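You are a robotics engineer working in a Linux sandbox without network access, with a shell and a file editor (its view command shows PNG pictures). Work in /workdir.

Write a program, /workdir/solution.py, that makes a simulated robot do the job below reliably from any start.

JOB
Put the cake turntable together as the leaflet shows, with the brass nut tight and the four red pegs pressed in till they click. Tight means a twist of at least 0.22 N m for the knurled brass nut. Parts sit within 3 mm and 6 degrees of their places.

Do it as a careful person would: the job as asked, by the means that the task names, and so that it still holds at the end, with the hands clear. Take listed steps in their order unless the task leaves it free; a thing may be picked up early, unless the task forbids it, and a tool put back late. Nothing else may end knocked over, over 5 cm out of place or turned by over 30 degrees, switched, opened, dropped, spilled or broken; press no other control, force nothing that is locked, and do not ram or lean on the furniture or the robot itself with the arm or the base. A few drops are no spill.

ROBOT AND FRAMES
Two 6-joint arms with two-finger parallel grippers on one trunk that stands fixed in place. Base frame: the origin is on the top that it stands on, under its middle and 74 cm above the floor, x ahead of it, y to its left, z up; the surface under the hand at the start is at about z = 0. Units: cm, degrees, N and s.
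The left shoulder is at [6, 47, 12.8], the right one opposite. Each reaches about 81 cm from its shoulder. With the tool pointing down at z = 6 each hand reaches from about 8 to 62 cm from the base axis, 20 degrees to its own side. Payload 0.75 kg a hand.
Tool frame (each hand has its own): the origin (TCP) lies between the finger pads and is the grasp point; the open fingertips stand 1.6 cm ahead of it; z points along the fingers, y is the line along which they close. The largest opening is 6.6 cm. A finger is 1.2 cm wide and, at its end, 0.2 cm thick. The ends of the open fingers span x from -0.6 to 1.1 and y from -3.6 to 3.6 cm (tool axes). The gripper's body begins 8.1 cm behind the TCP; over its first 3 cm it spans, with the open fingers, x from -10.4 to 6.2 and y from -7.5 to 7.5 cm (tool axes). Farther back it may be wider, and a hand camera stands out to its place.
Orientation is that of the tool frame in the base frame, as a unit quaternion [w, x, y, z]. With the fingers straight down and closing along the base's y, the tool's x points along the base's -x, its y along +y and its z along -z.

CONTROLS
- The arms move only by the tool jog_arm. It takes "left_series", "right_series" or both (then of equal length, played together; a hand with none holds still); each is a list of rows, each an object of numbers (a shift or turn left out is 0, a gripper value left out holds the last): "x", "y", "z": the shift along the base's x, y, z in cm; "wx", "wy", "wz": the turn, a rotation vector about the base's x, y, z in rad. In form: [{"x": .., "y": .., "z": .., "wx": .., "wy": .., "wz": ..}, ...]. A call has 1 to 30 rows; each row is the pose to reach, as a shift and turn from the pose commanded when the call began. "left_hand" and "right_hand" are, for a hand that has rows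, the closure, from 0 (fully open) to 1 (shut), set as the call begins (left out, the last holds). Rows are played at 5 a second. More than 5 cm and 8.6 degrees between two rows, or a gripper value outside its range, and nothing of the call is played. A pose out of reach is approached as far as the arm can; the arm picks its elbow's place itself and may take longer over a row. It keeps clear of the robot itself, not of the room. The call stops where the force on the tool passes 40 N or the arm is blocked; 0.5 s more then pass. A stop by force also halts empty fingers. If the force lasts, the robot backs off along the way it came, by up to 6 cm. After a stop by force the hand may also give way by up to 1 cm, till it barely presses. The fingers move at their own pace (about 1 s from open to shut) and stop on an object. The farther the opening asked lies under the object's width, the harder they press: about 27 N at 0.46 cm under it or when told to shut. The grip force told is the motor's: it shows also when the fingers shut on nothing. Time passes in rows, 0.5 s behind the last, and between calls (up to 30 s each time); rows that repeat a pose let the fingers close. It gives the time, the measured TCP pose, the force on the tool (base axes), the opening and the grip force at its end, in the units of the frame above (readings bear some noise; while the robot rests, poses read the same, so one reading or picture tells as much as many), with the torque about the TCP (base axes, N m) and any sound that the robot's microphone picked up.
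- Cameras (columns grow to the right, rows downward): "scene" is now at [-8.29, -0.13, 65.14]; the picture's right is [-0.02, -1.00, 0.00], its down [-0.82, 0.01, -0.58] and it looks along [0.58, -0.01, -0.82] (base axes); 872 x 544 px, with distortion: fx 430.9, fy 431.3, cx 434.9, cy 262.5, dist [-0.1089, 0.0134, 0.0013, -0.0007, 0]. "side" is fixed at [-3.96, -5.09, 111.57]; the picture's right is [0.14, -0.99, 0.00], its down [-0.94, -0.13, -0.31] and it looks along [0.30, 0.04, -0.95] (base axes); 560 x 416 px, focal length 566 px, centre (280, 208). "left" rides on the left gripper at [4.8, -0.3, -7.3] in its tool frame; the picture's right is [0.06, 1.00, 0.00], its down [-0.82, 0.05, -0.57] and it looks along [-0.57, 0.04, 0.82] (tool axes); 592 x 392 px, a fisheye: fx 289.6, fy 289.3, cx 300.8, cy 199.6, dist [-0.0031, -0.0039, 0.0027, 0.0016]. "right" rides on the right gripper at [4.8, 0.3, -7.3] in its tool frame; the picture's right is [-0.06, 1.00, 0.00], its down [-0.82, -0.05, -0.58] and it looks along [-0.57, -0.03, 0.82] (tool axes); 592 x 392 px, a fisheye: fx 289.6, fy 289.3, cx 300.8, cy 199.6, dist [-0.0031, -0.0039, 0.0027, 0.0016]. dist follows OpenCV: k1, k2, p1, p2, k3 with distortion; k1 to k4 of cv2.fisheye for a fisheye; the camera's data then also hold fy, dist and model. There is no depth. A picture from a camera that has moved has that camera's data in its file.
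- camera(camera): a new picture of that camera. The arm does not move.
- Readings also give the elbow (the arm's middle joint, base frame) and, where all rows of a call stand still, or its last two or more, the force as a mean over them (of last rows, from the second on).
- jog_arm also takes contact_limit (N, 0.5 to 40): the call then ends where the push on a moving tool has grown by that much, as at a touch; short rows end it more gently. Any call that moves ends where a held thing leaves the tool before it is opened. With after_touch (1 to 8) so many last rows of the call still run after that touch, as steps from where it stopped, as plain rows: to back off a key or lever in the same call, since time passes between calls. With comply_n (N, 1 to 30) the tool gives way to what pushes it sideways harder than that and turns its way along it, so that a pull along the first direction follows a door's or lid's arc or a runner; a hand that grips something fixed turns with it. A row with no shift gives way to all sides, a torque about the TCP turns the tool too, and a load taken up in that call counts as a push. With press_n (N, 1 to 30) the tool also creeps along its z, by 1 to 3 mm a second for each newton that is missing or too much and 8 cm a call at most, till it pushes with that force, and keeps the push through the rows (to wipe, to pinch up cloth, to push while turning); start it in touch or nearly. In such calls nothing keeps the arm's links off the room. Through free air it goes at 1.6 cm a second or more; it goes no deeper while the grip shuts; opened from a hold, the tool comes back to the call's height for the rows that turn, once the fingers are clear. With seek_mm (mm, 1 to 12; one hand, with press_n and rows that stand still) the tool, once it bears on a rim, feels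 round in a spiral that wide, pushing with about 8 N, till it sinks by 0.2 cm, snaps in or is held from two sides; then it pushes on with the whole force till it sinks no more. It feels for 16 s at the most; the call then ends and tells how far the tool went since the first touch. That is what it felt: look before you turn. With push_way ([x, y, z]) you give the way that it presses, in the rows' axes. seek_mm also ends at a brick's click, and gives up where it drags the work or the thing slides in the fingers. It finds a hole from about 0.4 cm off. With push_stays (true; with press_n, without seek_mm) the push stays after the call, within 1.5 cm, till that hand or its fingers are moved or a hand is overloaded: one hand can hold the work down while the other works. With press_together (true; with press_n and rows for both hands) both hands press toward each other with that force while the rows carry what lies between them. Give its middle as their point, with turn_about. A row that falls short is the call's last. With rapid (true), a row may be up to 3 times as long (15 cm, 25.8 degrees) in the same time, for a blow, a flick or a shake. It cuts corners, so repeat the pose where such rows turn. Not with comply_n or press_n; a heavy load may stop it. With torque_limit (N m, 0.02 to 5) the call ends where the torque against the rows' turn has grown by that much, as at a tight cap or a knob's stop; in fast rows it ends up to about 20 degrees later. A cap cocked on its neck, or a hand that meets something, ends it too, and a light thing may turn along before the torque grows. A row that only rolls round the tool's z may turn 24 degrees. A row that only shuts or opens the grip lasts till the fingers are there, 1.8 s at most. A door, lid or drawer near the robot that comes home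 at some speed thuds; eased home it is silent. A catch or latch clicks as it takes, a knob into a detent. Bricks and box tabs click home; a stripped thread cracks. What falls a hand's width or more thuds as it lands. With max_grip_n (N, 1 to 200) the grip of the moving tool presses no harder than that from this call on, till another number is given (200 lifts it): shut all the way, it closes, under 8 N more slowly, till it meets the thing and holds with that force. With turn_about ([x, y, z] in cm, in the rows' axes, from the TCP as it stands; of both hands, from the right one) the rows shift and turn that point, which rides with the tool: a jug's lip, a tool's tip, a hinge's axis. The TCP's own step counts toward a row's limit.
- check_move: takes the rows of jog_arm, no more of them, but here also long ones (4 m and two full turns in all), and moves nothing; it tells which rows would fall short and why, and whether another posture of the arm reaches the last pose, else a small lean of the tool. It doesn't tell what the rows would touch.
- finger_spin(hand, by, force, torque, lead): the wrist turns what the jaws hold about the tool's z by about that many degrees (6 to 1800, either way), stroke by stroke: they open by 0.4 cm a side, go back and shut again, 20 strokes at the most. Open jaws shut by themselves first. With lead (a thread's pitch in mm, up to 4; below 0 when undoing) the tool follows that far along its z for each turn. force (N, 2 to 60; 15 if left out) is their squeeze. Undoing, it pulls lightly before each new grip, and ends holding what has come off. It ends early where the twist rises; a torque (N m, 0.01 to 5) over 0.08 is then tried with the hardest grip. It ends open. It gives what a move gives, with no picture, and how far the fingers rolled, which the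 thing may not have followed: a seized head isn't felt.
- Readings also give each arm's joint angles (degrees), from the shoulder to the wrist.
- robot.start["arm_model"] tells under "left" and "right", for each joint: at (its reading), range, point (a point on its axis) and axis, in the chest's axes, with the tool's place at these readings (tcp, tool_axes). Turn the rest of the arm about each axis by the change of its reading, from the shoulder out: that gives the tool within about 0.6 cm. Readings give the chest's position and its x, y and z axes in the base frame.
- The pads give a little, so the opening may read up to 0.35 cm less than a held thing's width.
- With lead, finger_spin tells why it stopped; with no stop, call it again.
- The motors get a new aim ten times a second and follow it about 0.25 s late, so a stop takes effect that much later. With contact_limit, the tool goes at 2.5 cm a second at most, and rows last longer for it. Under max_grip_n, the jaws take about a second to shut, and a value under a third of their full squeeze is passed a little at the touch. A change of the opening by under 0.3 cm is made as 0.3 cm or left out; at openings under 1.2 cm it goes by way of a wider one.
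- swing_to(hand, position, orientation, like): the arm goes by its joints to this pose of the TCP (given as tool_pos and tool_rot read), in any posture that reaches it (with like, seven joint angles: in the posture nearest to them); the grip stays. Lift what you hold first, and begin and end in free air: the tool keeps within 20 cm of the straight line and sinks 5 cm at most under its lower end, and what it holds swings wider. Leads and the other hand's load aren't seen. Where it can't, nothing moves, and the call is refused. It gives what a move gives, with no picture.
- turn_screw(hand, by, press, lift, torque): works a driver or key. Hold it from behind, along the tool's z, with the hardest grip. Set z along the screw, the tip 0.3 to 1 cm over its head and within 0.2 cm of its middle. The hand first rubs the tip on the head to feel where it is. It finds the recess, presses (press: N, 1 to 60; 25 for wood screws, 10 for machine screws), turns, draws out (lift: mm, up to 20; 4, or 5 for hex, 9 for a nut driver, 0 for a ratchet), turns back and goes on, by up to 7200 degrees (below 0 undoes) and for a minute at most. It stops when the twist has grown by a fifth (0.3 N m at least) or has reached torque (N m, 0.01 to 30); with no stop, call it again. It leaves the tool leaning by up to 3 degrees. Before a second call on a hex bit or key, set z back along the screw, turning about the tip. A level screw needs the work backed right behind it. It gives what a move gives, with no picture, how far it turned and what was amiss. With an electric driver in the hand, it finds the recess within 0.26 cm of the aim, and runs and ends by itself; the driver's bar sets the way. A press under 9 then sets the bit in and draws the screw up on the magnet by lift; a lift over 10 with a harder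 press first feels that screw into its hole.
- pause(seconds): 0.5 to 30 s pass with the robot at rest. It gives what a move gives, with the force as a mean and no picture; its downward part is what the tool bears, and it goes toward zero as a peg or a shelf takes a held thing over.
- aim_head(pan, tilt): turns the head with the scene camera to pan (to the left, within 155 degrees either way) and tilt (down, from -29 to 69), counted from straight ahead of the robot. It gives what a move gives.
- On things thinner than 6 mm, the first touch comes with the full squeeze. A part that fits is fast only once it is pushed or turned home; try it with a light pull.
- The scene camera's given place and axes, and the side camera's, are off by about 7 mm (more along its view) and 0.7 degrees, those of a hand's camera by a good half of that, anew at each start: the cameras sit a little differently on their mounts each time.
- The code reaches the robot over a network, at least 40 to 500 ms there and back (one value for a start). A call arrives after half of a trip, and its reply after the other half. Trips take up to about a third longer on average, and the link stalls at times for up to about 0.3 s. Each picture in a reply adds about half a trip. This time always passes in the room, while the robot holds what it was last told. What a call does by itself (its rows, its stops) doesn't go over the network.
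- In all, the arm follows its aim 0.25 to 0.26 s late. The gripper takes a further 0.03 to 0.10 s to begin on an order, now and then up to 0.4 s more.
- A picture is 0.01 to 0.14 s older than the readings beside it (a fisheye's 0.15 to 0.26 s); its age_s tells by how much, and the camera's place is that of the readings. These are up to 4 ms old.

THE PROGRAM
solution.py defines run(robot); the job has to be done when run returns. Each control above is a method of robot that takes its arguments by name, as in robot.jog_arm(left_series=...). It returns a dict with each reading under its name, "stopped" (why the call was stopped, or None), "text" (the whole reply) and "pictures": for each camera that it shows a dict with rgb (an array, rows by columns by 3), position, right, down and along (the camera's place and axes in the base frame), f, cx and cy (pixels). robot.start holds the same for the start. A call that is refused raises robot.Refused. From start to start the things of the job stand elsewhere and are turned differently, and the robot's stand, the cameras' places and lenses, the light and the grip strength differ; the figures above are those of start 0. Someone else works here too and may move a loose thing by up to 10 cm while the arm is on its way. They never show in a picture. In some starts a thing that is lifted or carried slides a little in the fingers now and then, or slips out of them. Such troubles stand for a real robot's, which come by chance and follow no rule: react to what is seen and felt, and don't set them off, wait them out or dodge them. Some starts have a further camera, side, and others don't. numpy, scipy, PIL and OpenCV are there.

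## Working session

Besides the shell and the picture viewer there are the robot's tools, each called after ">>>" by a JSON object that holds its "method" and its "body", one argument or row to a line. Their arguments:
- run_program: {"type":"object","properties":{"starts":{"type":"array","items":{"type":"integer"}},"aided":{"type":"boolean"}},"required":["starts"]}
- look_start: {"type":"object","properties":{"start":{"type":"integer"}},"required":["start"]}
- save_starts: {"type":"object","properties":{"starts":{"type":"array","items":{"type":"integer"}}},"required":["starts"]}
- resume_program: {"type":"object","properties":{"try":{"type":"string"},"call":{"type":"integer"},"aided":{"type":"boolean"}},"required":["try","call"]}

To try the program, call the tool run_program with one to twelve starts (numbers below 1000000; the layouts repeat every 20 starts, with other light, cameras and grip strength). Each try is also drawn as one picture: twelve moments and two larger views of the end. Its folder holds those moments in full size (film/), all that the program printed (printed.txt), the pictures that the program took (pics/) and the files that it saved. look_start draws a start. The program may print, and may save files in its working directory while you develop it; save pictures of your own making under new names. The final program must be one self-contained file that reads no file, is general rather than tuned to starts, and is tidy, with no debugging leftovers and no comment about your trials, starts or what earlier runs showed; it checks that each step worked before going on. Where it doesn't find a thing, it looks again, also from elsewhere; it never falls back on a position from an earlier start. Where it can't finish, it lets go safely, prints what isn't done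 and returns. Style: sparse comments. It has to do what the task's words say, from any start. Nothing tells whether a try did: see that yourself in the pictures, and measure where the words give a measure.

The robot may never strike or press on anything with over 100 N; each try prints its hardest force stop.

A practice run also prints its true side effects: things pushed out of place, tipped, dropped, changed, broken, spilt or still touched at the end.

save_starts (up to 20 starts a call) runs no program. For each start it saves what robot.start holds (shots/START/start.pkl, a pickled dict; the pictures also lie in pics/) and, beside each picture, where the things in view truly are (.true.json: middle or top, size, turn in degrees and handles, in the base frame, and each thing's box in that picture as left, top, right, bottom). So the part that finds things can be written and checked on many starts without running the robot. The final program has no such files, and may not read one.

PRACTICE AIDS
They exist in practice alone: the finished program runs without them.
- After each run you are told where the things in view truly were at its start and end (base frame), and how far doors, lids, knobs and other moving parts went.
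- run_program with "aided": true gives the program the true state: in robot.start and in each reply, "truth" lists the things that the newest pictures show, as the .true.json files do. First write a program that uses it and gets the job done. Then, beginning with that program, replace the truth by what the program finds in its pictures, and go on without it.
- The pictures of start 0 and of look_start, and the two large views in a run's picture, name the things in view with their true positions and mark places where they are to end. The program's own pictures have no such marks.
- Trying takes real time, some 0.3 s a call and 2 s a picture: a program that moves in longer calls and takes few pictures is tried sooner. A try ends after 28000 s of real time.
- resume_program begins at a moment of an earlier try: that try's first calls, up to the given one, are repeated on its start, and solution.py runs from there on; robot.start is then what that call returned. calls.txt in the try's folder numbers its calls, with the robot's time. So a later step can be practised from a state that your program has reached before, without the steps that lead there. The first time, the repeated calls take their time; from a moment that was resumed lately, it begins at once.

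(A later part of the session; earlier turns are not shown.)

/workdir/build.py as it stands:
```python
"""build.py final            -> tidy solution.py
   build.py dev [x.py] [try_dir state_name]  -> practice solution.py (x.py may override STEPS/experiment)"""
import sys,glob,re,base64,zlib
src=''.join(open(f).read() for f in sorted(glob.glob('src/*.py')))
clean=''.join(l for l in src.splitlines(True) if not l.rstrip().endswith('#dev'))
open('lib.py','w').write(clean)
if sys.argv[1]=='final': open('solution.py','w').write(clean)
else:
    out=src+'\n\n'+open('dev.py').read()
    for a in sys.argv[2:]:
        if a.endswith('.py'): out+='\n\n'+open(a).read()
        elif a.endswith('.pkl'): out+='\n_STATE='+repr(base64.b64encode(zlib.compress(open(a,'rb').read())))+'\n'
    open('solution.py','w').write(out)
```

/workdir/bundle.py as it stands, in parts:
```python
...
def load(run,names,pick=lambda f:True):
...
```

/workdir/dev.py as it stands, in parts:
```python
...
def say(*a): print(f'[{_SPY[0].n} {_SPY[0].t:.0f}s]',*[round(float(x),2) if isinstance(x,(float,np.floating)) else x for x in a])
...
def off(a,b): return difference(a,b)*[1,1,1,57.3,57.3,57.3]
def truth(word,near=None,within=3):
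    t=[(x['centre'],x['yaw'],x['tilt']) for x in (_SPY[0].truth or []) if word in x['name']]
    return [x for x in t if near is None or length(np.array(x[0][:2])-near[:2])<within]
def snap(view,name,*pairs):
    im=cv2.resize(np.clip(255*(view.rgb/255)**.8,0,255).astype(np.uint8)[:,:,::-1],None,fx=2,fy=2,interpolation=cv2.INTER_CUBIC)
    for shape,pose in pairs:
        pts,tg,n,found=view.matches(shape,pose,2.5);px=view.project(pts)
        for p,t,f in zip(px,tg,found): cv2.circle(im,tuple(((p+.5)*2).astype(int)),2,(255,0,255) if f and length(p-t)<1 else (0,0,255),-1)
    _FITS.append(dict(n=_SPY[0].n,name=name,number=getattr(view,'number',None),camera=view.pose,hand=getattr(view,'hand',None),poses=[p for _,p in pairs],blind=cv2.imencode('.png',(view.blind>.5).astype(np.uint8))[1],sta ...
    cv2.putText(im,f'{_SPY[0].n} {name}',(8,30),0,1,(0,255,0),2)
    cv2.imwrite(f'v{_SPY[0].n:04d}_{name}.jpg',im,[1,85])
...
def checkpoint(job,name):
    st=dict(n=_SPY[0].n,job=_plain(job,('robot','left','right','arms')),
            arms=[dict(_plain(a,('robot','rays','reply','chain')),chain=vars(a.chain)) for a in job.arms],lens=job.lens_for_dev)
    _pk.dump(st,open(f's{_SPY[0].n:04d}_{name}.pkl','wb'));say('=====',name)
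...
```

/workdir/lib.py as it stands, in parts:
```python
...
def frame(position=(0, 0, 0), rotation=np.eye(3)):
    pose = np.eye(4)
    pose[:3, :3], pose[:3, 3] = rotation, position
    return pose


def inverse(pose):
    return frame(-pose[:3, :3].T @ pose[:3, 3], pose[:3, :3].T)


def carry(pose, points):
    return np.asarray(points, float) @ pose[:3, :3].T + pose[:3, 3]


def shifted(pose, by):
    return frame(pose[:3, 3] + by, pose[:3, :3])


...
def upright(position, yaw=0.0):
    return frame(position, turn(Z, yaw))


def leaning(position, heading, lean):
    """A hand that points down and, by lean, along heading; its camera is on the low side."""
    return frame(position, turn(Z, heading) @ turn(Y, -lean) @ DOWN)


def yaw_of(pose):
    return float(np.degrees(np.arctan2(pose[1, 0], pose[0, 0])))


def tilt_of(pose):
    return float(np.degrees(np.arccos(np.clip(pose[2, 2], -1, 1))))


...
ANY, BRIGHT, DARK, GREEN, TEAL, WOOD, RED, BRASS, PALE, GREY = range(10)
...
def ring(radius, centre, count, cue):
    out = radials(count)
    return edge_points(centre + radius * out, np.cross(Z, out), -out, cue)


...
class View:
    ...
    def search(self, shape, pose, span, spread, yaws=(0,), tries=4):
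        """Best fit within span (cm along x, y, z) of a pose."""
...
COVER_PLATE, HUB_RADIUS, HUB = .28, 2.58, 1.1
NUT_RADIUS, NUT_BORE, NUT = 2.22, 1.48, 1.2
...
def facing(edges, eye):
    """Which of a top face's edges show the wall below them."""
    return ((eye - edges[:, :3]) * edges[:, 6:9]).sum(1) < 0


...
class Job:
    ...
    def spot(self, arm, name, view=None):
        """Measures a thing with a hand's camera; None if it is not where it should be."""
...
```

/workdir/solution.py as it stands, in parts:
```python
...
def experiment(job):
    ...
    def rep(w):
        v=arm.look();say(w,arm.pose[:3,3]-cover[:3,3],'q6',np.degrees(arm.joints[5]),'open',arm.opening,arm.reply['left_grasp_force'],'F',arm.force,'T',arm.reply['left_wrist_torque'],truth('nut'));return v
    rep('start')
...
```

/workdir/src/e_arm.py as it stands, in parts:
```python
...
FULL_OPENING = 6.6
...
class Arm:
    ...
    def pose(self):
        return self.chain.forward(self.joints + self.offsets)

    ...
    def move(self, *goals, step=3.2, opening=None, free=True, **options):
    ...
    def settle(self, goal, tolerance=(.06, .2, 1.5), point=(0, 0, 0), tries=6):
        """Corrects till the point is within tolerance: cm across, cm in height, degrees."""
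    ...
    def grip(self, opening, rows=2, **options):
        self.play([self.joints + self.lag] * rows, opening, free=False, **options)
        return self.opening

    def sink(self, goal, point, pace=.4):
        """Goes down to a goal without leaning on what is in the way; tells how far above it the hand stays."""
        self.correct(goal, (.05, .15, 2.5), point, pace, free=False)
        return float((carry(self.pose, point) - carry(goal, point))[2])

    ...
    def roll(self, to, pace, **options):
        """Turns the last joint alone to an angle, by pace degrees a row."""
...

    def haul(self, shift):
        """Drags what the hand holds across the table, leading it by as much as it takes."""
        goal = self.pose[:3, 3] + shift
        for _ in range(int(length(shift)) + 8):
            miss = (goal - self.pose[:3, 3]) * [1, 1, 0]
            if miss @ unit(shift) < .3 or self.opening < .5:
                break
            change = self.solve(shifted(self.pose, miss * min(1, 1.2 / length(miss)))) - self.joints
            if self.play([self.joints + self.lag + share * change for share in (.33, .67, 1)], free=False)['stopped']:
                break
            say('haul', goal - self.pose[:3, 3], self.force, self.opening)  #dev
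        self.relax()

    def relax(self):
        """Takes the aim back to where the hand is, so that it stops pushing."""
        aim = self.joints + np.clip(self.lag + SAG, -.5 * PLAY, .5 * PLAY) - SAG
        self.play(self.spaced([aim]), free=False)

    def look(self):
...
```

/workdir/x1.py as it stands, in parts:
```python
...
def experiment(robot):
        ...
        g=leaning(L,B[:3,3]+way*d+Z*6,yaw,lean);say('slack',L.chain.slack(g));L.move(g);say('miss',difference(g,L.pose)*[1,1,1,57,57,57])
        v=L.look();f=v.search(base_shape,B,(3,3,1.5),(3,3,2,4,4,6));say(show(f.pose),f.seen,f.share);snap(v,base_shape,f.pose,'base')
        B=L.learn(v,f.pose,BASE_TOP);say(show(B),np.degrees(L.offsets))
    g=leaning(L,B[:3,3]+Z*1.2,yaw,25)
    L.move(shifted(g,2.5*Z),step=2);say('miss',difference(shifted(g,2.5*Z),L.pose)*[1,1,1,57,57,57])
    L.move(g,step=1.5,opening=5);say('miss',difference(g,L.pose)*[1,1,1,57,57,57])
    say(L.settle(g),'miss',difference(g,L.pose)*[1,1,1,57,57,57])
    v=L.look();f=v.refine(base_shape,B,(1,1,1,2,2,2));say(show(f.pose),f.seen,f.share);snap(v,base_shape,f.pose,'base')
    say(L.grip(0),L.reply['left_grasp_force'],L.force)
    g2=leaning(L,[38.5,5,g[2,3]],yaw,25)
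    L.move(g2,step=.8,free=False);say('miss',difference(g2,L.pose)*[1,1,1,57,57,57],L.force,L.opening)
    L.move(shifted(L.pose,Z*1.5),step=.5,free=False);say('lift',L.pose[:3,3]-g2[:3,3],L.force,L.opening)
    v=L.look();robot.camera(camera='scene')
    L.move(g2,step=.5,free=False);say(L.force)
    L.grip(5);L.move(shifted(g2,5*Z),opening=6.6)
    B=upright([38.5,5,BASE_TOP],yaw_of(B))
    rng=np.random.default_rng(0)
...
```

```bash
cd /workdir && cat runs/011_start5/printed.txt | cut -c1-260 | tail -40; ls runs/011_start5 runs/011_start5/pics | head -60
```

```text
[233 396s] left nut [25.79  8.51  2.63] rv[0. 0. 0.] 101 0.82 [ 0.   0.5 -0.5  1.3 -0.3 -0.4]
[234 399s] miss [ 0.12 -0.19  0.11 -0.19  0.29  0.47]
[235 399s] left nut [25.78  8.43  2.64] rv[0.1 0.1 0.1] 99 0.78 [ 0.   0.6 -0.6  1.4 -0.4 -0.5]
[236 401s] miss [ 0.01 -0.03 -0.06  0.05 -0.26 -0.06]
[237 401s] left nut [25.83  8.35  2.59] rv[0.1 0.2 0.1] 99 0.72 [ 0.   0.6 -0.6  1.5 -0.6 -0.6]
[239 405s] width 4.53 [-0.3   0.   -0.85] rv[ -51.7 -172.2    0.4] -33.48
[241 409s] held [-0.32 -0.01 -0.94] rv[ -51.6 -172.     1.6] 86 0.71
[241 409s] left cover [40.66  5.98  7.65] rv[-0.  -0.2 11.2] 132 0.83 [ 0.   0.3 -0.5  1.1 -0.3 -0.5]
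[241 409s] to go [ 0.09 -0.12 -3.89]
[246 417s] settled [-0.08  0.07 -1.81]
[247 417s] held [-0.33 -0.03 -0.92] rv[ 51.6 172.1  -2.5] 86 0.76
[247 417s] left cover [40.59  5.98  7.67] rv[-0.  -0.2 11.2] 129 0.87 [ 0.   0.3 -0.4  1.  -0.2 -0.5]
[247 417s] to go [-0.02  0.11 -1.79]
[251 423s] settled [-0.03  0.07 -1.61]
[251 423s] ===== nutdown
[252 426s] sunk 0.88 [ 10.4 -12.5   5.5]
[253 426s] [([40.2, 5.9, 10.0], -106.0, 0)] [([40.2, 5.9, 5.7], -79.0, 0)]
[254 426s] start [-0.21  0.36  2.15] q6 0.2 open 4.53 23.3 F [ 10.4 -12.5   5.5] T [0.33, 0.19, 0.05] [([40.2, 5.9, 10.0], -106.0, 0)]
[256 429s] stroke [ 0.48 -0.21  2.15] q6 159.49 open 4.53 22.7 F [ -8.5   9.8 -10.7] T [-0.37, -0.16, 0.08] [([40.2, 5.9, 9.9], 94.0, 0)]
[263 441s] back [ 0.14 -0.47  1.32] q6 -159.99 open 5.52 0.1 F [-12.1  14.   -3.9] T [-0.16, -0.26, 0.05] [([40.2, 5.9, 9.9], 94.0, 0)]
[265 444s] grip [ 0.2  -0.48  1.35] q6 -159.79 open 4.58 8.3 F [  8.8 -10.5   7.6] T [0.17, 0.22, -0.02] [([40.2, 5.9, 9.9], 94.0, 0)]
   # 266 jog_arm stopped in row 3 (left hand): the torque grew by the amount asked; the commanded pose is now the measured one ['stopped in row 3 (left hand): the torque grew by the amount asked; the commanded pose is now the measured one']
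[267 446s] stroke [-0.13 -0.66  1.46] q6 -131.81 open 4.51 8.6 F [ 8.6 -8.7  2.9] T [0.18, 0.25, 0.0] [([40.2, 5.9, 9.9], 74.0, 0)]
[270 457s] tighten [-0.57 -0.47  1.48] q6 -93.93 open 4.42 21.8 F [ 3.1 -5.6  4.6] T [-0.03, -0.13, 0.09] [([40.3, 5.9, 9.9], 37.0, 0)]
[272 464s] tighten [-0.78 -0.01  1.52] q6 -55.46 open 4.4 21.3 F [-9.6 11.1  0.7] T [-0.07, -0.2, 0.08] [([40.3, 5.9, 9.9], 0.0, 0)]
[274 470s] tighten [-0.59  0.43  1.53] q6 -17.0 open 4.33 20.1 F [-6.2  7.6  0.1] T [0.32, 0.17, 0.06] [([40.3, 5.9, 9.8], -34.0, 0)]
[277 473s] up [-0.87 -0.12  4.56] q6 -18.56 open 6.03 0.1 F [-6.6  8.6 -1.5] T [0.02, -0.11, 0.03] [([40.3, 5.9, 9.8], -34.0, 0)]
[277 473s] left cover [40.74  6.33  7.67] rv[-0.2  0.3 11. ] 226 0.65 [ 0.   0.2 -0.4  1.6 -0.1 -1. ]
runs/011_start5:
calls.txt
film
film.png
fits.pkl
log.pkl
pics
printed.txt
s0251_nutdown.pkl
solution.py
v0233_nut.jpg
v0235_nut.jpg
v0237_nut.jpg
v0241_cover.jpg
v0241_held.jpg
v0247_cover.jpg
v0247_held.jpg
v0263_nut.jpg
v0277_cover.jpg

runs/011_start5/pics:
273_left.json
273_left.png
275_left.json
275_left.png
277_left.json
277_left.png
279_left.json
279_left.png
283_left.json
283_left.png
290_left.json
290_left.png
296_left.json
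296_left.png
297_left.json
297_left.png
299_left.json
299_left.png
307_left.json
307_left.png
309_left.json
309_left.png
311_left.json
311_left.png
314_left.json
314_left.png
317_left.json
317_left.png
319_left.json
319_left.png
322_left.json
322_left.png
```

View /workdir/start0/pics/000_scene.png

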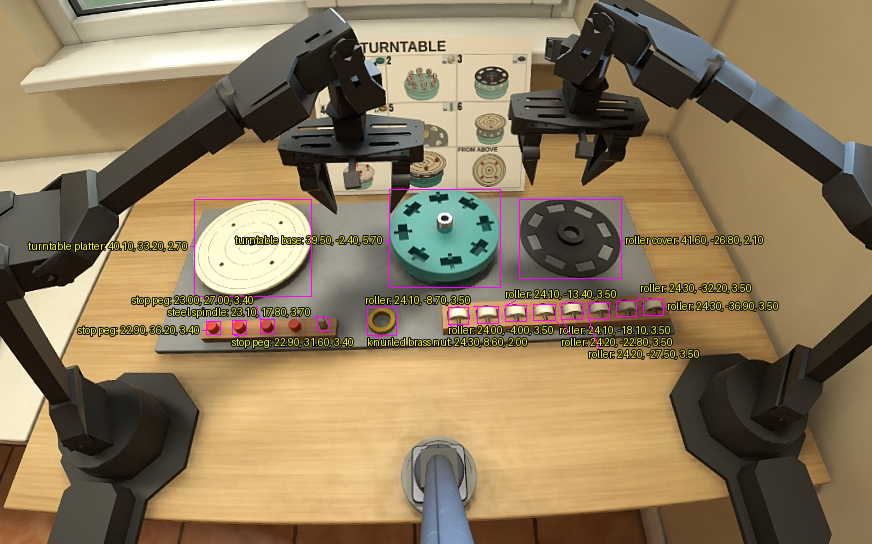

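View /workdir/runs/011_start5/v0263_nut.jpg

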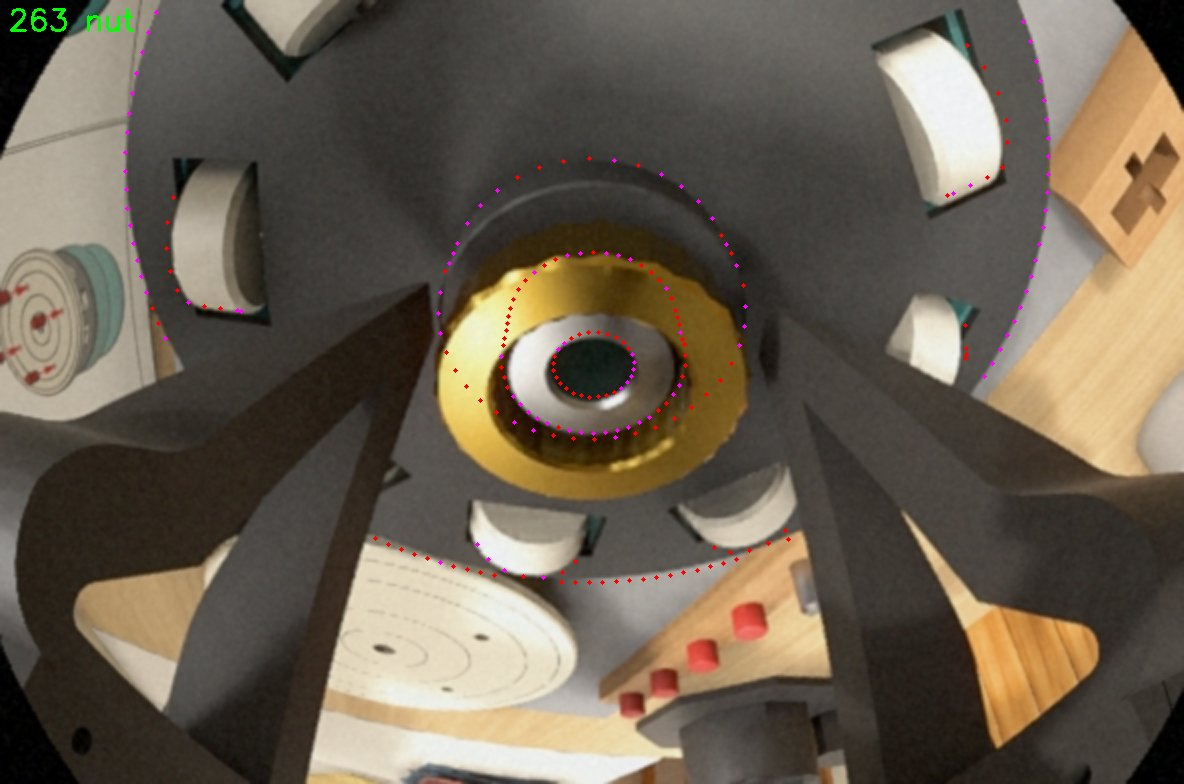

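View /workdir/runs/011_start5/v0247_held.jpg

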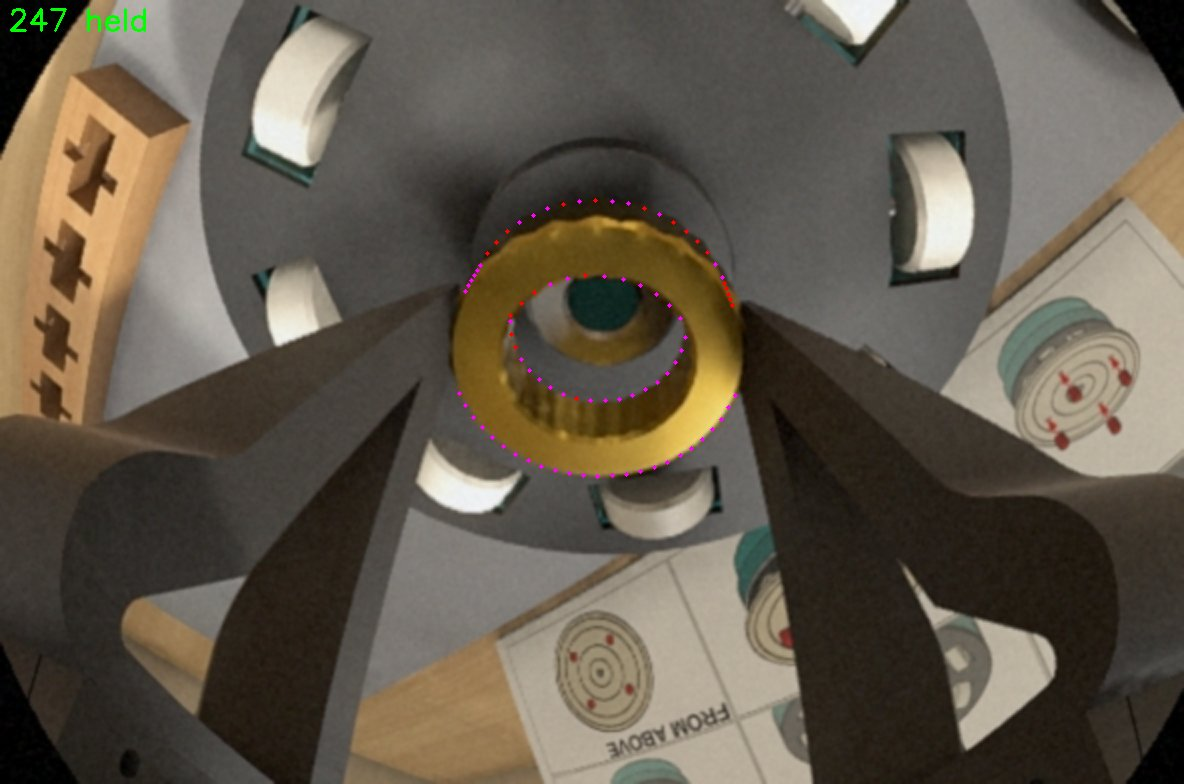

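```bash
cd /workdir && python3 - <<'E'
import re
p='src/e_arm.py';s=open(p).read()
s=s.replace('''    def haul(self, shift):''','''    def crank(self, centre, degrees, pitch, **options):
        """Turns the hand clockwise about an upright axis, following a thread."""
        angles = np.linspace(0, degrees, int(np.ceil(degrees / 6)) + 1)[1:]
        return self.move(*[upright(centre - pitch * angle / 360 * Z, -angle) @ frame(-centre) @ self.pose for angle in angles],
                         free=False, **options)

    def haul(self, shift):''')
open(p,'w').write(s)
E
cat > x2.py <<'E'
def nut_top(eye):
    return np.vstack([ring(NUT_RADIUS,0,56,BRASS)[lambda_far(eye)],ring(NUT_BORE,0,36,ANY)])
def lambda_far(eye):
    return ~facing(ring(NUT_RADIUS,0,56,BRASS),eye)
def experiment(job):
    arm=job.left
    goal,held=job.kept
    say('sunk', arm.sink(shifted(goal, -.1 * Z), held[:3, 3], .25), arm.force)
    cover=arm.seen['cover']
    def rep(w,look=False):
        v=arm.look() if look else None
        say(w,carry(arm.pose,-.17*X)-cover[:3,3],'q6',np.degrees(arm.joints[5]),'open',arm.opening,arm.reply['left_grasp_force'],'F',arm.force,'T',arm.reply['left_wrist_torque'],truth('nut') if look else '',truth('base') if look else '');return v
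    rep('start',1)
    centre=carry(arm.pose,held[:3,3])
    for k in range(7):
        ok=arm.crank(centre,160-np.degrees(arm.joints[5]),.2,torque_limit=.2)
        v=rep('stroke',1)
        if not ok: break
        arm.grip(5.6);arm.relax()
        arm.roll(-160,20)
        v=rep('back',1)
        guess=upright(centre)
        f=v.search(nut_top,guess,(.4,.4,.5),(.4,.4,.5,.5,.5,.1));snap(v,'nuttop',(nut_top,f.pose))
        centre=f.pose[:3,3];say('nut top',centre-cover[:3,3],f.seen,f.share,'in hand',carry(inverse(v.hand),centre))
        g=frame((*centre[:2],max(centre[2]-.95,cover[2,3]+HUB+.35)),arm.pose[:3,:3])@frame(.17*X)
        arm.settle(g,(.1,.12,2),tries=3)
        arm.grip(0);rep('grip')
    checkpoint(job,'seated')
    for k in range(8):
        ok=arm.roll(min(np.degrees(arm.joints[5])+4,172),1,torque_limit=.3);rep('tighten',1)
        if arm.twist>.36: break
    arm.grip(6);arm.move(shifted(arm.pose,3*Z));v=rep('up',1);job.done.append('nut');job.spot(arm,'cover',v)
E
python3 build.py dev x2.py runs/011_start5/s0251_nutdown.pkl; tail -5 runs/011_start5/calls.txt | cut -c1-200; grep -n "^ *251" runs/011_start5/calls.txt | cut -c1-200
```

```text
273 470.2 s jog_arm
274 470.5 s camera
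275 472.1 s jog_arm
276 473.2 s jog_arm
277 473.6 s camera
251:251 423.3 s jog_arm
```

>>> {"method": "resume_program", "body": {
  "try": "011_start5",
  "call": 251,
  "aided": true
}}

```text
start 5: the program ran to its end; ended at 513 s after 47 calls; force stops 1, the hardest at 40 N; side effects: none; picture: runs/012_start5/film.png
truly, at the start (base frame, cm): turntable base middle [42.2, 3.0, 5.7], turned -90.0 degrees; roller middle [25.0, -4.0, 3.5], turned 0.0 degrees; roller middle [25.0, -8.7, 3.5], turned 0.0 degrees; roller middle [25.0, -13.4, 3.5], turned 0.0 degrees; roller middle [25.0, -18.1, 3.5], turned 0.0 degrees; roller middle [25.0, -22.8, 3.5], turned 0.0 degrees; roller middle [25.0, -27.5, 3.5], turned 0.0 degrees; roller middle [25.0, -32.2, 3.5], turned 0.0 degrees; roller middle [25.0, -36.9, 3.5], turned 0.0 degrees; roller cover middle [42.4, -27.0, 2.1], turned -80.0 degrees; steel spindle middle [24.2, 17.8, 3.7], turned -90.0 degrees; turntable platter middle [41.4, 33.0, 2.7], turned -90.0 degrees; knurled brass nut middle [25.4, 8.5, 2.0], turned -90.0 degrees; stop peg middle [24.2, 36.2, 3.4], turned -90.0 degrees; stop peg middle [24.2, 31.6, 3.4], turned -90.0 degrees; stop peg middle [24.2, 27.0, 3.4], turned -90.0 degrees
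truly, at the end (base frame, cm): turntable base middle [40.3, 7.5, 5.7], turned -73.0 degrees; roller middle [47.1, 9.7, 7.1], turned 18.0 degrees; roller middle [43.6, 14.0, 7.1], turned 63.0 degrees; roller middle [38.0, 14.5, 7.1], turned 107.0 degrees; roller middle [33.8, 10.8, 7.1], turned -28.0 degrees; roller middle [46.7, 4.1, 7.1], turned -26.0 degrees; roller middle [33.4, 5.3, 7.1], turned 17.0 degrees; roller middle [42.5, 0.5, 7.1], turned -73.0 degrees; roller middle [36.9, 1.1, 7.1], turned 63.0 degrees; roller cover middle [40.3, 7.5, 8.1], turned -26.0 degrees; steel spindle middle [24.2, 17.8, 3.7], turned -90.0 degrees; turntable platter middle [41.4, 33.0, 2.7], turned -90.0 degrees; knurled brass nut middle [40.3, 7.5, 9.6], turned -100.0 degrees; stop peg middle [24.2, 36.2, 3.4], turned -90.0 degrees; stop peg middle [24.2, 31.6, 3.4], turned -90.0 degrees; stop peg middle [24.2, 27.0, 3.4], turned -90.0 degrees
easured one ['stopped in row 17 (left hand): the force on the tool passed its limit at 40 N (the readings are from after the stop); the commanded pose is now the measured one']
[272 471s] back [-1.01 -1.56  1.43] q6 -134.41 open 5.9 1.3 F [-12.1  15.   -4.1] T [-0.14, -0.21, 0.06] [([40.1, 6.3, 9.7], 136.0, 0)] [([40.1, 6.3, 5.7], -78.0, 0)]
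[272 471s] nut top [-0.16  0.44  2.69] 70 0.9 in hand [-2.19 -0.52 -1.2 ]
[276 478s] grip [-0.08  0.54  1.91] q6 -135.2 open 4.18 23.0 F [  7.3 -19.    3.3] T [-0.02, -0.14, -0.09]  
   # 278 jog_arm stopped in row 14 (left hand): the held thing left the tool; the commanded pose is now the measured one ['stopped in row 14 (left hand): the held thing left the tool; the commanded pose is now the measured one']
[279 491s] stroke [1.99 3.77 2.05] q6 86.01 open 0.0 16.6 F [ 0.  -0.2  0.7] T [0.1, 0.18, 0.0] [([40.3, 7.5, 9.6], -93.0, 0)] [([40.3, 7.5, 5.7], -73.0, 0)]
[279 491s] ===== seated
[281 493s] tighten [2.01 3.86 2.08] q6 89.42 open 0.0 16.9 F [-2.1  0.8  0.4] T [0.16, 0.13, -0.04] [([40.3, 7.5, 9.6], -93.0, 0)] [([40.3, 7.5, 5.7], -73.0, 0)]
[283 495s] tighten [2.06 3.78 2.11] q6 93.03 open 0.0 17.3 F [ 2.  -1.9  0.9] T [0.13, 0.02, -0.01] [([40.3, 7.5, 9.6], -93.0, 0)] [([40.3, 7.5, 5.7], -73.0, 0)]
[285 497s] tighten [2.11 3.64 2.13] q6 96.55 open 0.0 17.1 F [ 4.1 -4.4  2.1] T [0.11, 0.25, 0.01] [([40.3, 7.5, 9.6], -93.0, 0)] [([40.3, 7.5, 5.7], -73.0, 0)]
[287 499s] tighten [2.04 3.71 2.05] q6 100.45 open 0.0 16.8 F [-1.5  1.4 -0.6] T [0.04, -0.09, 0.0] [([40.3, 7.5, 9.6], -93.0, 0)] [([40.3, 7.5, 5.7], -73.0, 0)]
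[289 502s] tighten [2.01 3.77 2.  ] q6 104.05 open 0.0 16.4 F [-2.5  2.3 -1.5] T [-0.25, -0.1, 0.06] [([40.3, 7.5, 9.6], -93.0, 0)] [([40.3, 7.5, 5.7], -73.0, 0)]
[291 504s] tighten [2.08 3.7  2.02] q6 107.92 open 0.0 16.7 F [-1.8  1.3 -0.4] T [0.07, -0.11, -0.03] [([40.3, 7.5, 9.6], -93.0, 0)] [([40.3, 7.5, 5.7], -73.0, 0)]
[293 506s] tighten [2.11 3.62 2.05] q6 111.51 open 0.0 16.9 F [ 6.6 -6.1  2.7] T [0.14, 0.24, -0.02] [([40.3, 7.5, 9.6], -93.0, 0)] [([40.3, 7.5, 5.7], -73.0, 0)]
[295 508s] tighten [2.12 3.68 2.  ] q6 115.12 open 0.0 16.0 F [-3.8  3.5 -0.8] T [-0.12, -0.31, 0.04] [([40.3, 7.5, 9.6], -93.0, 0)] [([40.3, 7.5, 5.7], -73.0, 0)]
[298 512s] up [2.3  3.83 4.29] q6 114.8 open 6.01 0.2 F [ 0.  -0.5 -5.4] T [-0.23, -0.07, 0.02] [([40.3, 7.5, 9.6], -100.0, 0)] [([40.3, 7.5, 5.7], -73.0, 0)]
[298 512s] left cover [40.46  7.72  7.63] rv[-0.1 -0.5 18.3] 250 0.69 [ 0.   0.3 -0.4  0.8  0.2 -0.9]
```

```bash
cd /workdir && head -14 runs/012_start5/printed.txt | cut -c1-240; python3 - <<'E'
import pickle,numpy as np
np.set_printoptions(precision=2,suppress=True,linewidth=200)
L=pickle.load(open('runs/012_start5/log.pkl','rb'))
for e in L:
    r=e['r']
    if e['n']<=272: print(e['n'],e['name'],len(e['kw'].get('left_series',[])),np.array(r['left_tool_pos']),np.array(r['left_joint angles']),r['left_opening'],np.array(r['left_contact_force']),r['left_wrist_torque'][2])
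E
```

```text
[252 426s] sunk 0.9 [ 11.3 -11.7   5.3]
[253 426s] start [-0.09  0.21  2.18] q6 0.1 open 4.53 22.6 F [ 11.3 -11.7   5.3] T [0.32, 0.2, 0.02] [([40.2, 5.9, 10.0], -106.0, 0)] [([40.2, 5.9, 5.7], -79.0, 0)]
[256 434s] stroke [ 0.2  -0.04  2.42] q6 159.69 open 4.53 23.1 F [-10.1  12.   -5.7] T [-0.38, -0.13, 0.04] [([40.2, 5.9, 9.9], 93.0, 0)] [([40.2, 5.9, 5.7], -79.0, 0)]
[260 441s] back [-0.03 -0.04  3.57] q6 -159.9 open 5.63 0.1 F [-12.2  14.6  -5.3] T [-0.1, -0.28, 0.01] [([40.2, 5.9, 9.9], 93.0, 0)] [([40.2, 5.9, 5.7], -79.0, 0)]
[260 441s] nut top [0.05 0.11 2.89] 72 0.78 in hand [-0.04 -0.15  0.67]
[264 448s] grip [-0.02  0.17  2.02] q6 -160.3 open 4.55 22.8 F [-13.7  16.6  -3.4] T [-0.24, -0.25, -0.04]  
[268 463s] stroke [-0.03  0.09  2.06] q6 161.01 open 4.53 22.5 F [-7.3  8.6 -0.2] T [-0.22, -0.13, 0.07] [([40.2, 5.9, 9.7], 135.0, 0)] [([40.2, 5.9, 5.7], -79.0, 0)]
   # 271 jog_arm stopped in row 17 (left hand): the force on the tool passed its limit at 40 N (the readings are from after the stop); the commanded pose is now the measured one ['stopped in row 17 (left hand): the force on the tool passed 
[272 471s] back [-1.01 -1.56  1.43] q6 -134.41 open 5.9 1.3 F [-12.1  15.   -4.1] T [-0.14, -0.21, 0.06] [([40.1, 6.3, 9.7], 136.0, 0)] [([40.1, 6.3, 5.7], -78.0, 0)]
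[272 471s] nut top [-0.16  0.44  2.69] 70 0.9 in hand [-2.19 -0.52 -1.2 ]
[276 478s] grip [-0.08  0.54  1.91] q6 -135.2 open 4.18 23.0 F [  7.3 -19.    3.3] T [-0.02, -0.14, -0.09]  
   # 278 jog_arm stopped in row 14 (left hand): the held thing left the tool; the commanded pose is now the measured one ['stopped in row 14 (left hand): the held thing left the tool; the commanded pose is now the measured one']
[279 491s] stroke [1.99 3.77 2.05] q6 86.01 open 0.0 16.6 F [ 0.  -0.2  0.7] T [0.1, 0.18, 0.0] [([40.3, 7.5, 9.6], -93.0, 0)] [([40.3, 7.5, 5.7], -73.0, 0)]
[279 491s] ===== seated
252 jog_arm 8 [40.22  6.   11.49] [49.6 37.2  0.  55.9  1.4 85.3 -0.1] 4.53 [ 11.3 -11.7   5.3] 0.02Traceback (most recent call last):
  File "<stdin>", line 6, in <module>
KeyError: 'left_tool_pos'
```

```bash
cd /workdir && python3 - <<'E'
import pickle,numpy as np
np.set_printoptions(precision=2,suppress=True,linewidth=220)
L=pickle.load(open('runs/012_start5/log.pkl','rb'))
for e in L:
    r=e['r']
    if e['n']<=277 and e['name']!='camera':
        s=e['kw']['left_series']
        print(e['n'],len(s),np.array(list(s[-1].values())),'->',np.array(r['left_tool_pos']),np.array(r['left_joint angles']),r['left_opening'],np.array(r['left_contact_force']),r['left_wrist_torque'][2])
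E
```

```text
252 8 [-0.07  0.08 -1.69  0.    0.    0.01] -> [40.22  6.   11.49] [49.6 37.2  0.  55.9  1.4 85.3 -0.1] 4.53 [ 11.3 -11.7   5.3] 0.02
254 24 [ 0.06  0.04 -0.21 -0.04 -0.02 -2.48] -> [40.4   5.88 11.49] [  49.3   43.9    0.    44.     2.2   96.3 -141.9] 4.53 [-8.7  9.5 -9.6] 0.08
255 3 [ 0.05  0.06 -0.01 -0.01 -0.   -0.31] -> [40.26  5.91 11.76] [  49.7   44.1    0.    43.1    1.4   97.4 -159.6] 4.53 [-10.1  12.   -5.7] 0.04
257 2 [0. 0. 0. 0. 0. 0.] -> [40.26  5.91 11.75] [  49.7   44.1    0.    43.1    1.4   97.4 -159.7] 5.63 [ 5.1 -6.2  2.6] 0.01
258 1 [ 0.08 -0.02  1.09  0.02  0.02  0.01] -> [40.15  5.95 12.97] [  49.7   46.     0.    37.3    1.6  102.7 -159.7] 5.63 [-13.6  16.3  -4.6] 0.03
259 16 [-0.   -0.    0.   -0.04  0.03 -0.7 ] -> [40.19  5.97 12.92] [ 50.   46.1   0.   37.3   0.6 102.7 159.9] 5.63 [-12.2  14.6  -5.3] 0.01
261 3 [-0.11  0.24 -4.76  0.07  0.06 -0.01] -> [40.12  5.98  9.69] [ 50.   50.1   0.   36.3   0.6 103.4 160. ] 5.59 [-11.2  12.3   9.8] 0.05
262 3 [ 0.28 -0.01  2.15 -0.02 -0.01 -0.  ] -> [40.35  6.16  9.85] [ 49.7  51.1   0.   34.1   0.7 105.2 159.2] 5.63 [-3.1  3.8 -3. ] 0.05
263 3 [-0.01 -0.1   1.46 -0.01 -0.01  0.01] -> [40.32  6.11 11.39] [ 49.7  51.1   0.   31.1   0.9 107.6 160.2] 5.63 [  8.1 -10.4   3.7] 0.01
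264 2 [0. 0. 0. 0. 0. 0.] -> [40.28  6.09 11.39] [ 49.7  51.3   0.   30.7   0.9 107.9 160.2] 4.55 [-13.7  16.6  -3.4] -0.04
265 24 [-0.09 -0.07  0.89 -0.04 -0.04 -2.49] -> [40.37  5.81 11.39] [51.6 34.5  0.  61.1 -4.1 79.2 20.4] 4.53 [ 11.9 -16.    0.3] 0.05
266 24 [-0.16 -0.19 -0.99 -0.02 -0.03 -2.49] -> [40.15  5.95 11.45] [  47.1   42.9    0.    46.3    8.5   95.  -126.6] 4.53 [-11.   13.5   0.4] 0.1
267 6 [ 0.01  0.07 -0.04 -0.01 -0.   -0.62] -> [40.2   6.03 11.45] [  48.1   47.9    0.    37.     5.6  103.1 -161. ] 4.53 [-7.3  8.6 -0.2] 0.07
269 2 [0. 0. 0. 0. 0. 0.] -> [40.2   6.03 11.44] [  48.1   48.     0.    37.     5.6  103.1 -161.1] 5.63 [ 4.7 -6.5  3. ] -0.03
270 1 [ 0.05  0.11  0.19  0.01 -0.01  0.  ] -> [40.27  6.11 11.39] [  48.3   47.9    0.    37.     4.8  103.2 -161.2] 5.63 [-6.1  7.  -3.4] 0.02
271 17 [ 0.   -0.    0.   -0.11  0.03 -0.67] -> [39.47  4.55 10.79] [ 49.3  49.3   0.   35.8   6.8 102.1 134.4] 5.9 [-12.1  15.   -4.1] 0.06
273 4 [ 0.99  2.3   0.36  0.04  0.04 -0.  ] -> [39.48  5.2  10.92] [ 48.6  49.3   0.   35.6   7.5 103.7 130.3] 6.16 [-6.   0.2 -9.5] -0.29
274 3 [ 0.96  1.36  0.18  0.04 -0.    0.06] -> [39.54  5.62 11.23] [ 48.5  49.8   0.   34.2   6.9 105.7 130.8] 6.16 [ -9.4   1.6 -10.7] -0.47
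275 3 [ 0.84  0.86 -0.11  0.01 -0.    0.04] -> [39.62  5.65 11.23] [ 48.4  50.1   0.   33.5   6.9 106.2 131.7] 6.12 [-10.5  -1.9  -9. ] -0.56
276 2 [0. 0. 0. 0. 0. 0.] -> [40.46  6.58 11.27] [ 47.1  50.6   0.   32.7   6.8 107.2 135.2] 4.18 [  7.3 -19.    3.3] -0.09
277 24 [ 0.1   0.29  0.86 -0.03 -0.06 -2.4 ] -> [39.53  8.1  11.06] [52.5 33.1  0.  64.3 -8.5 82.3  3.7] 4.22 [-9.2 -0.3  7.6] 0.08
```

```bash
cd /workdir && python3 - <<'E'
p='src/e_arm.py';s=open(p).read()
a=s.index('    def crank(');b=s.index('    def haul(')
s=s[:a]+s[b:]
open(p,'w').write(s)
E
cat > x2.py <<'E'
def nut_top(eye):
    outer=ring(NUT_RADIUS,0,56,BRASS)
    return np.vstack([outer[~facing(outer,eye)],ring(NUT_BORE,0,36,ANY)])
def experiment(job):
    arm=job.left
    goal,held=job.kept
    say('sunk', arm.sink(shifted(goal, -.1 * Z), held[:3, 3], .25), arm.force)
    cover=arm.seen['cover']
    def rep(w,look=False):
        v=arm.look() if look else None
        say(w,carry(arm.pose,-.42*X)-cover[:3,3],'q6',np.degrees(arm.joints[5]),'tilt',180-tilt_of(arm.pose),'open',arm.opening,arm.reply['left_grasp_force'],'F',arm.force,'T',arm.twist,truth('nut') if look else '',truth('base') if look else '');return v
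    rep('start',1)
    centre=carry(arm.pose,held[:3,3])
    for k in range(7):
        ok=arm.roll(160,10,torque_limit=.2)
        v=rep('stroke',1)
        if not ok: break
        arm.grip(FULL_OPENING)
        arm.roll(-160,20)
        v=rep('back',1)
        guess=upright(centre)
        f=v.search(nut_top,guess,(.4,.4,.5),(.4,.4,.5,.5,.5,.1));snap(v,'nuttop',(nut_top,f.pose))
        centre=f.pose[:3,3];say('nut top',centre-cover[:3,3],f.seen,f.share,'in hand',carry(inverse(v.hand),centre))
        g=leaning((*centre[:2],max(centre[2]-1.0,cover[2,3]+HUB+.3)),yaw_of(arm.pose)+180,0)@frame(.25*X)
        ok=arm.settle(g,(.08,.12,1.2),tries=4);say('settled',ok,off(g,arm.pose))
        arm.grip(0);rep('grip')
    checkpoint(job,'seated')
    for k in range(8):
        ok=arm.roll(min(np.degrees(arm.joints[5])+4,172),1,torque_limit=.3);rep('tighten',1)
        if arm.twist>.36: break
    arm.grip(6);arm.move(shifted(arm.pose,3*Z));v=rep('up',1);job.done.append('nut');job.spot(arm,'cover',v)
E
python3 build.py dev x2.py runs/011_start5/s0251_nutdown.pkl
```

```text
(no output)
```

>>> {"method": "resume_program", "body": {
  "try": "011_start5",
  "call": 251,
  "aided": true
}}

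```text
start 5: the program ran to its end; ended at 509 s after 50 calls; force stops 0; side effects: none; picture: runs/013_start5/film.png
truly, at the start (base frame, cm): turntable base middle [42.2, 3.0, 5.7], turned -90.0 degrees; roller middle [25.0, -4.0, 3.5], turned 0.0 degrees; roller middle [25.0, -8.7, 3.5], turned 0.0 degrees; roller middle [25.0, -13.4, 3.5], turned 0.0 degrees; roller middle [25.0, -18.1, 3.5], turned 0.0 degrees; roller middle [25.0, -22.8, 3.5], turned 0.0 degrees; roller middle [25.0, -27.5, 3.5], turned 0.0 degrees; roller middle [25.0, -32.2, 3.5], turned 0.0 degrees; roller middle [25.0, -36.9, 3.5], turned 0.0 degrees; roller cover middle [42.4, -27.0, 2.1], turned -80.0 degrees; steel spindle middle [24.2, 17.8, 3.7], turned -90.0 degrees; turntable platter middle [41.4, 33.0, 2.7], turned -90.0 degrees; knurled brass nut middle [25.4, 8.5, 2.0], turned -90.0 degrees; stop peg middle [24.2, 36.2, 3.4], turned -90.0 degrees; stop peg middle [24.2, 31.6, 3.4], turned -90.0 degrees; stop peg middle [24.2, 27.0, 3.4], turned -90.0 degrees
truly, at the end (base frame, cm): turntable base middle [39.1, 6.0, 5.7], turned -86.0 degrees; roller middle [46.3, 6.5, 7.1], turned 5.0 degrees; roller middle [43.8, 11.5, 7.1], turned 50.0 degrees; roller middle [38.6, 13.3, 7.1], turned 94.0 degrees; roller middle [33.6, 10.6, 7.1], turned -41.0 degrees; roller middle [44.7, 1.2, 7.1], turned -41.0 degrees; roller middle [31.9, 5.4, 7.1], turned 5.0 degrees; roller middle [39.7, -1.2, 7.1], turned -86.0 degrees; roller middle [34.4, 0.5, 7.1], turned 49.0 degrees; roller cover middle [39.1, 5.9, 8.1], turned -40.0 degrees; steel spindle middle [24.2, 17.8, 3.7], turned -90.0 degrees; turntable platter middle [41.4, 33.0, 2.7], turned -90.0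 degrees; knurled brass nut middle [39.1, 6.0, 9.4], turned -126.0 degrees; stop peg middle [24.2, 36.2, 3.4], turned -90.0 degrees; stop peg middle [24.2, 31.6, 3.4], turned -90.0 degrees; stop peg middle [24.2, 27.0, 3.4], turned -90.0 degrees
1.64 open 4.31 21.1 F [  7.2 -11.8   2.5] T -0.06 [([39.6, 5.9, 9.6], -174.0, 0)] [([39.6, 5.9, 5.7], -83.0, 0)]
[280 483s] back [-0.2   0.26  1.83] q6 -159.71 tilt 0.29 open 6.6 0.1 F [  9.7 -10.9   1. ] T -0.04 [([39.6, 5.9, 9.6], -174.0, 0)] [([39.6, 5.9, 5.7], -83.0, 0)]
[280 483s] nut top [-0.62  0.11  2.57] 73 0.73 in hand [-0.28  0.41 -0.72]
[283 487s] settled True [ 0.04 -0.03 -0.03 -0.13  0.13 -0.24]
[284 489s] grip [-0.69  0.32  1.61] q6 -160.74 tilt 0.3 open 4.38 22.6 F [ 1.7 -2.3  0.6] T -0.05  
   # 286 jog_arm stopped in row 3 (left hand): the torque grew by the amount asked; the commanded pose is now the measured one ['stopped in row 3 (left hand): the torque grew by the amount asked; the commanded pose is now the measured one']
[287 497s] stroke [-1.32  0.19  1.55] q6 146.18 tilt 1.31 open 4.33 21.3 F [-5.  8.  0.] T 0.64 [([39.1, 6.0, 9.4], -126.0, 0)] [([39.1, 6.0, 5.7], -86.0, 0)]
[287 497s] ===== seated
[289 499s] tighten [-1.33  0.19  1.55] q6 145.75 tilt 1.53 open 4.31 21.1 F [-5.3  5.7 -0.1] T -0.0 [([39.1, 6.0, 9.4], -126.0, 0)] [([39.1, 6.0, 5.7], -86.0, 0)]
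[291 501s] tighten [-1.34  0.18  1.55] q6 145.77 tilt 1.54 open 4.31 21.3 F [-4.3  6.7 -0.4] T 0.07 [([39.1, 6.0, 9.4], -126.0, 0)] [([39.1, 6.0, 5.7], -86.0, 0)]
[293 502s] tighten [-1.34  0.18  1.55] q6 145.77 tilt 1.54 open 4.31 21.1 F [-3.8  5.3  0.5] T 0.07 [([39.1, 6.0, 9.4], -126.0, 0)] [([39.1, 6.0, 5.7], -86.0, 0)]
[294 502s] tighten [-1.34  0.18  1.55] q6 145.77 tilt 1.54 open 4.31 21.1 F [-3.8  5.3  0.5] T 0.07 [([39.1, 6.0, 9.4], -126.0, 0)] [([39.1, 6.0, 5.7], -86.0, 0)]
[295 502s] tighten [-1.34  0.18  1.55] q6 145.77 tilt 1.54 open 4.31 21.1 F [-3.8  5.3  0.5] T 0.07 [([39.1, 6.0, 9.4], -126.0, 0)] [([39.1, 6.0, 5.7], -86.0, 0)]
[296 502s] tighten [-1.34  0.18  1.55] q6 145.77 tilt 1.54 open 4.31 21.1 F [-3.8  5.3  0.5] T 0.07 [([39.1, 6.0, 9.4], -126.0, 0)] [([39.1, 6.0, 5.7], -86.0, 0)]
[297 502s] tighten [-1.34  0.18  1.55] q6 145.77 tilt 1.54 open 4.31 21.1 F [-3.8  5.3  0.5] T 0.07 [([39.1, 6.0, 9.4], -126.0, 0)] [([39.1, 6.0, 5.7], -86.0, 0)]
[298 502s] tighten [-1.34  0.18  1.55] q6 145.77 tilt 1.54 open 4.31 21.1 F [-3.8  5.3  0.5] T 0.07 [([39.1, 6.0, 9.4], -126.0, 0)] [([39.1, 6.0, 5.7], -86.0, 0)]
[301 509s] up [-1.34  0.21  4.56] q6 142.33 tilt 1.64 open 6.03 0.0 F [-5.2  5.2 -4.1] T 0.01 [([39.1, 6.0, 9.4], -126.0, 0)] [([39.1, 6.0, 5.7], -86.0, 0)]
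[301 509s] left cover [39.34  6.33  7.64] rv[-0.7 -0.4  6.5] 212 0.67 [ 0.   0.2 -0.2  1.   0.2 -0.3]
```

```bash
cd /workdir && head -22 runs/013_start5/printed.txt | cut -c1-220; python3 - <<'E'
import pickle,numpy as np
np.set_printoptions(precision=2,suppress=True,linewidth=220)
L=pickle.load(open('runs/013_start5/log.pkl','rb'))
for e in L:
    r=e['r']
    if 284<=e['n']<=292 and e['name']!='camera':
        s=e['kw']['left_series']
        print(e['n'],len(s),np.array(list(s[-1].values())),'->',np.array(r['left_tool_pos']),np.array(r['left_joint angles']),r['left_opening'],np.array(r['left_contact_force']),r['left_wrist_torque'][2])
E
```

```text
[252 426s] sunk 0.9 [ 11.3 -11.7   5.3]
[253 426s] start [0.07 0.02 2.19] q6 0.1 tilt 2.04 open 4.53 22.6 F [ 11.3 -11.7   5.3] T -0.02 [([40.2, 5.9, 10.0], -106.0, 0)] [([40.2, 5.9, 5.7], -79.0, 0)]
[255 431s] stroke [ 0.12 -0.    2.13] q6 159.21 tilt 0.69 open 4.53 22.9 F [ -7.2   8.2 -10.1] T -0.07 [([40.2, 5.9, 9.9], 94.0, 0)] [([40.2, 5.9, 5.7], -79.0, 0)]
[258 437s] back [-0.19 -0.03  2.74] q6 -160.0 tilt 0.44 open 6.6 0.0 F [-8.1  9.4 -3.1] T -0.02 [([40.2, 5.9, 9.9], 94.0, 0)] [([40.2, 5.9, 5.7], -79.0, 0)]
[258 437s] nut top [0.04 0.12 2.87] 73 0.79 in hand [-0.29 -0.32 -0.14]
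[262 443s] settled False [ 0.09  0.09 -0.21  0.65 -0.72  0.35]
[263 445s] grip [-0.02  0.27  2.08] q6 -158.88 tilt 0.72 open 4.53 22.5 F [ 5.7 -7.3  0.4] T -0.02  
[266 454s] stroke [ 0.09 -0.09  2.32] q6 158.6 tilt 0.59 open 4.31 22.4 F [ 16.5 -19.5   3.1] T -0.04 [([40.0, 5.9, 9.7], 151.0, 0)] [([40.0, 5.9, 5.7], -80.0, 0)]
[269 461s] back [-0.04  0.39  1.89] q6 -160.21 tilt 0.9 open 6.6 0.0 F [ 0.3  0.5 -4.9] T 0.02 [([40.0, 5.9, 9.7], 151.0, 0)] [([40.0, 5.9, 5.7], -80.0, 0)]
[269 461s] nut top [-0.14  0.16  2.72] 73 0.74 in hand [-0.07  0.17 -0.81]
[273 466s] settled True [-0.02  0.03  0.01 -0.16  0.29 -0.05]
[274 468s] grip [-0.17  0.26  1.72] q6 -161.27 tilt 0.64 open 4.38 22.9 F [ 13.3 -15.2   1.5] T -0.0  
[277 476s] stroke [-0.85  0.19  1.66] q6 158.96 tilt 1.64 open 4.31 21.1 F [  7.2 -11.8   2.5] T -0.06 [([39.6, 5.9, 9.6], -174.0, 0)] [([39.6, 5.9, 5.7], -83.0, 0)]
[280 483s] back [-0.2   0.26  1.83] q6 -159.71 tilt 0.29 open 6.6 0.1 F [  9.7 -10.9   1. ] T -0.04 [([39.6, 5.9, 9.6], -174.0, 0)] [([39.6, 5.9, 5.7], -83.0, 0)]
[280 483s] nut top [-0.62  0.11  2.57] 73 0.73 in hand [-0.28  0.41 -0.72]
[283 487s] settled True [ 0.04 -0.03 -0.03 -0.13  0.13 -0.24]
[284 489s] grip [-0.69  0.32  1.61] q6 -160.74 tilt 0.3 open 4.38 22.6 F [ 1.7 -2.3  0.6] T -0.05  
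   # 286 jog_arm stopped in row 3 (left hand): the torque grew by the amount asked; the commanded pose is now the measured one ['stopped in row 3 (left hand): the torque grew by the amount asked; the commanded pose is no
[287 497s] stroke [-1.32  0.19  1.55] q6 146.18 tilt 1.31 open 4.33 21.3 F [-5.  8.  0.] T 0.64 [([39.1, 6.0, 9.4], -126.0, 0)] [([39.1, 6.0, 5.7], -86.0, 0)]
[287 497s] ===== seated
[289 499s] tighten [-1.33  0.19  1.55] q6 145.75 tilt 1.53 open 4.31 21.1 F [-5.3  5.7 -0.1] T -0.0 [([39.1, 6.0, 9.4], -126.0, 0)] [([39.1, 6.0, 5.7], -86.0, 0)]
[291 501s] tighten [-1.34  0.18  1.55] q6 145.77 tilt 1.54 open 4.31 21.3 F [-4.3  6.7 -0.4] T 0.07 [([39.1, 6.0, 9.4], -126.0, 0)] [([39.1, 6.0, 5.7], -86.0, 0)]
284 2 [0. 0. 0. 0. 0. 0.] -> [39.48  6.25 10.92] [ 50.3  37.4   0.   56.6   0.7  86.3 160.6] 4.38 [ 1.7 -2.3  0.6] 0.05
285 30 [ 0.    0.   -0.    0.    0.02  1.19] -> [38.85  6.03 10.87] [  51.3   37.8    0.    56.1   -0.1   87.4 -130.1] 4.31 [-3.5  1.4  0.2] 0.03
286 3 [ 0.   -0.    0.   -0.   -0.01 -0.51] -> [38.85  6.09 10.85] [  51.2   37.5    0.    56.6    0.    87.2 -146.2] 4.33 [-5.  8.  0.] -0.64
288 4 [ 0.   -0.    0.   -0.   -0.   -0.06] -> [38.84  6.09 10.85] [  51.2   37.6    0.    56.4    0.    87.4 -145.8] 4.31 [-5.3  5.7 -0.1] 0.0
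290 1 [0.   0.   0.   0.   0.   0.01] -> [38.84  6.08 10.85] [  51.2   37.6    0.    56.3    0.    87.5 -145.8] 4.31 [-4.3  6.7 -0.4] -0.07
292 1 [ 0.  0. -0. -0. -0. -0.] -> [38.84  6.08 10.85] [  51.2   37.7    0.    56.3    0.    87.5 -145.8] 4.31 [-3.8  5.3  0.5] -0.07
```

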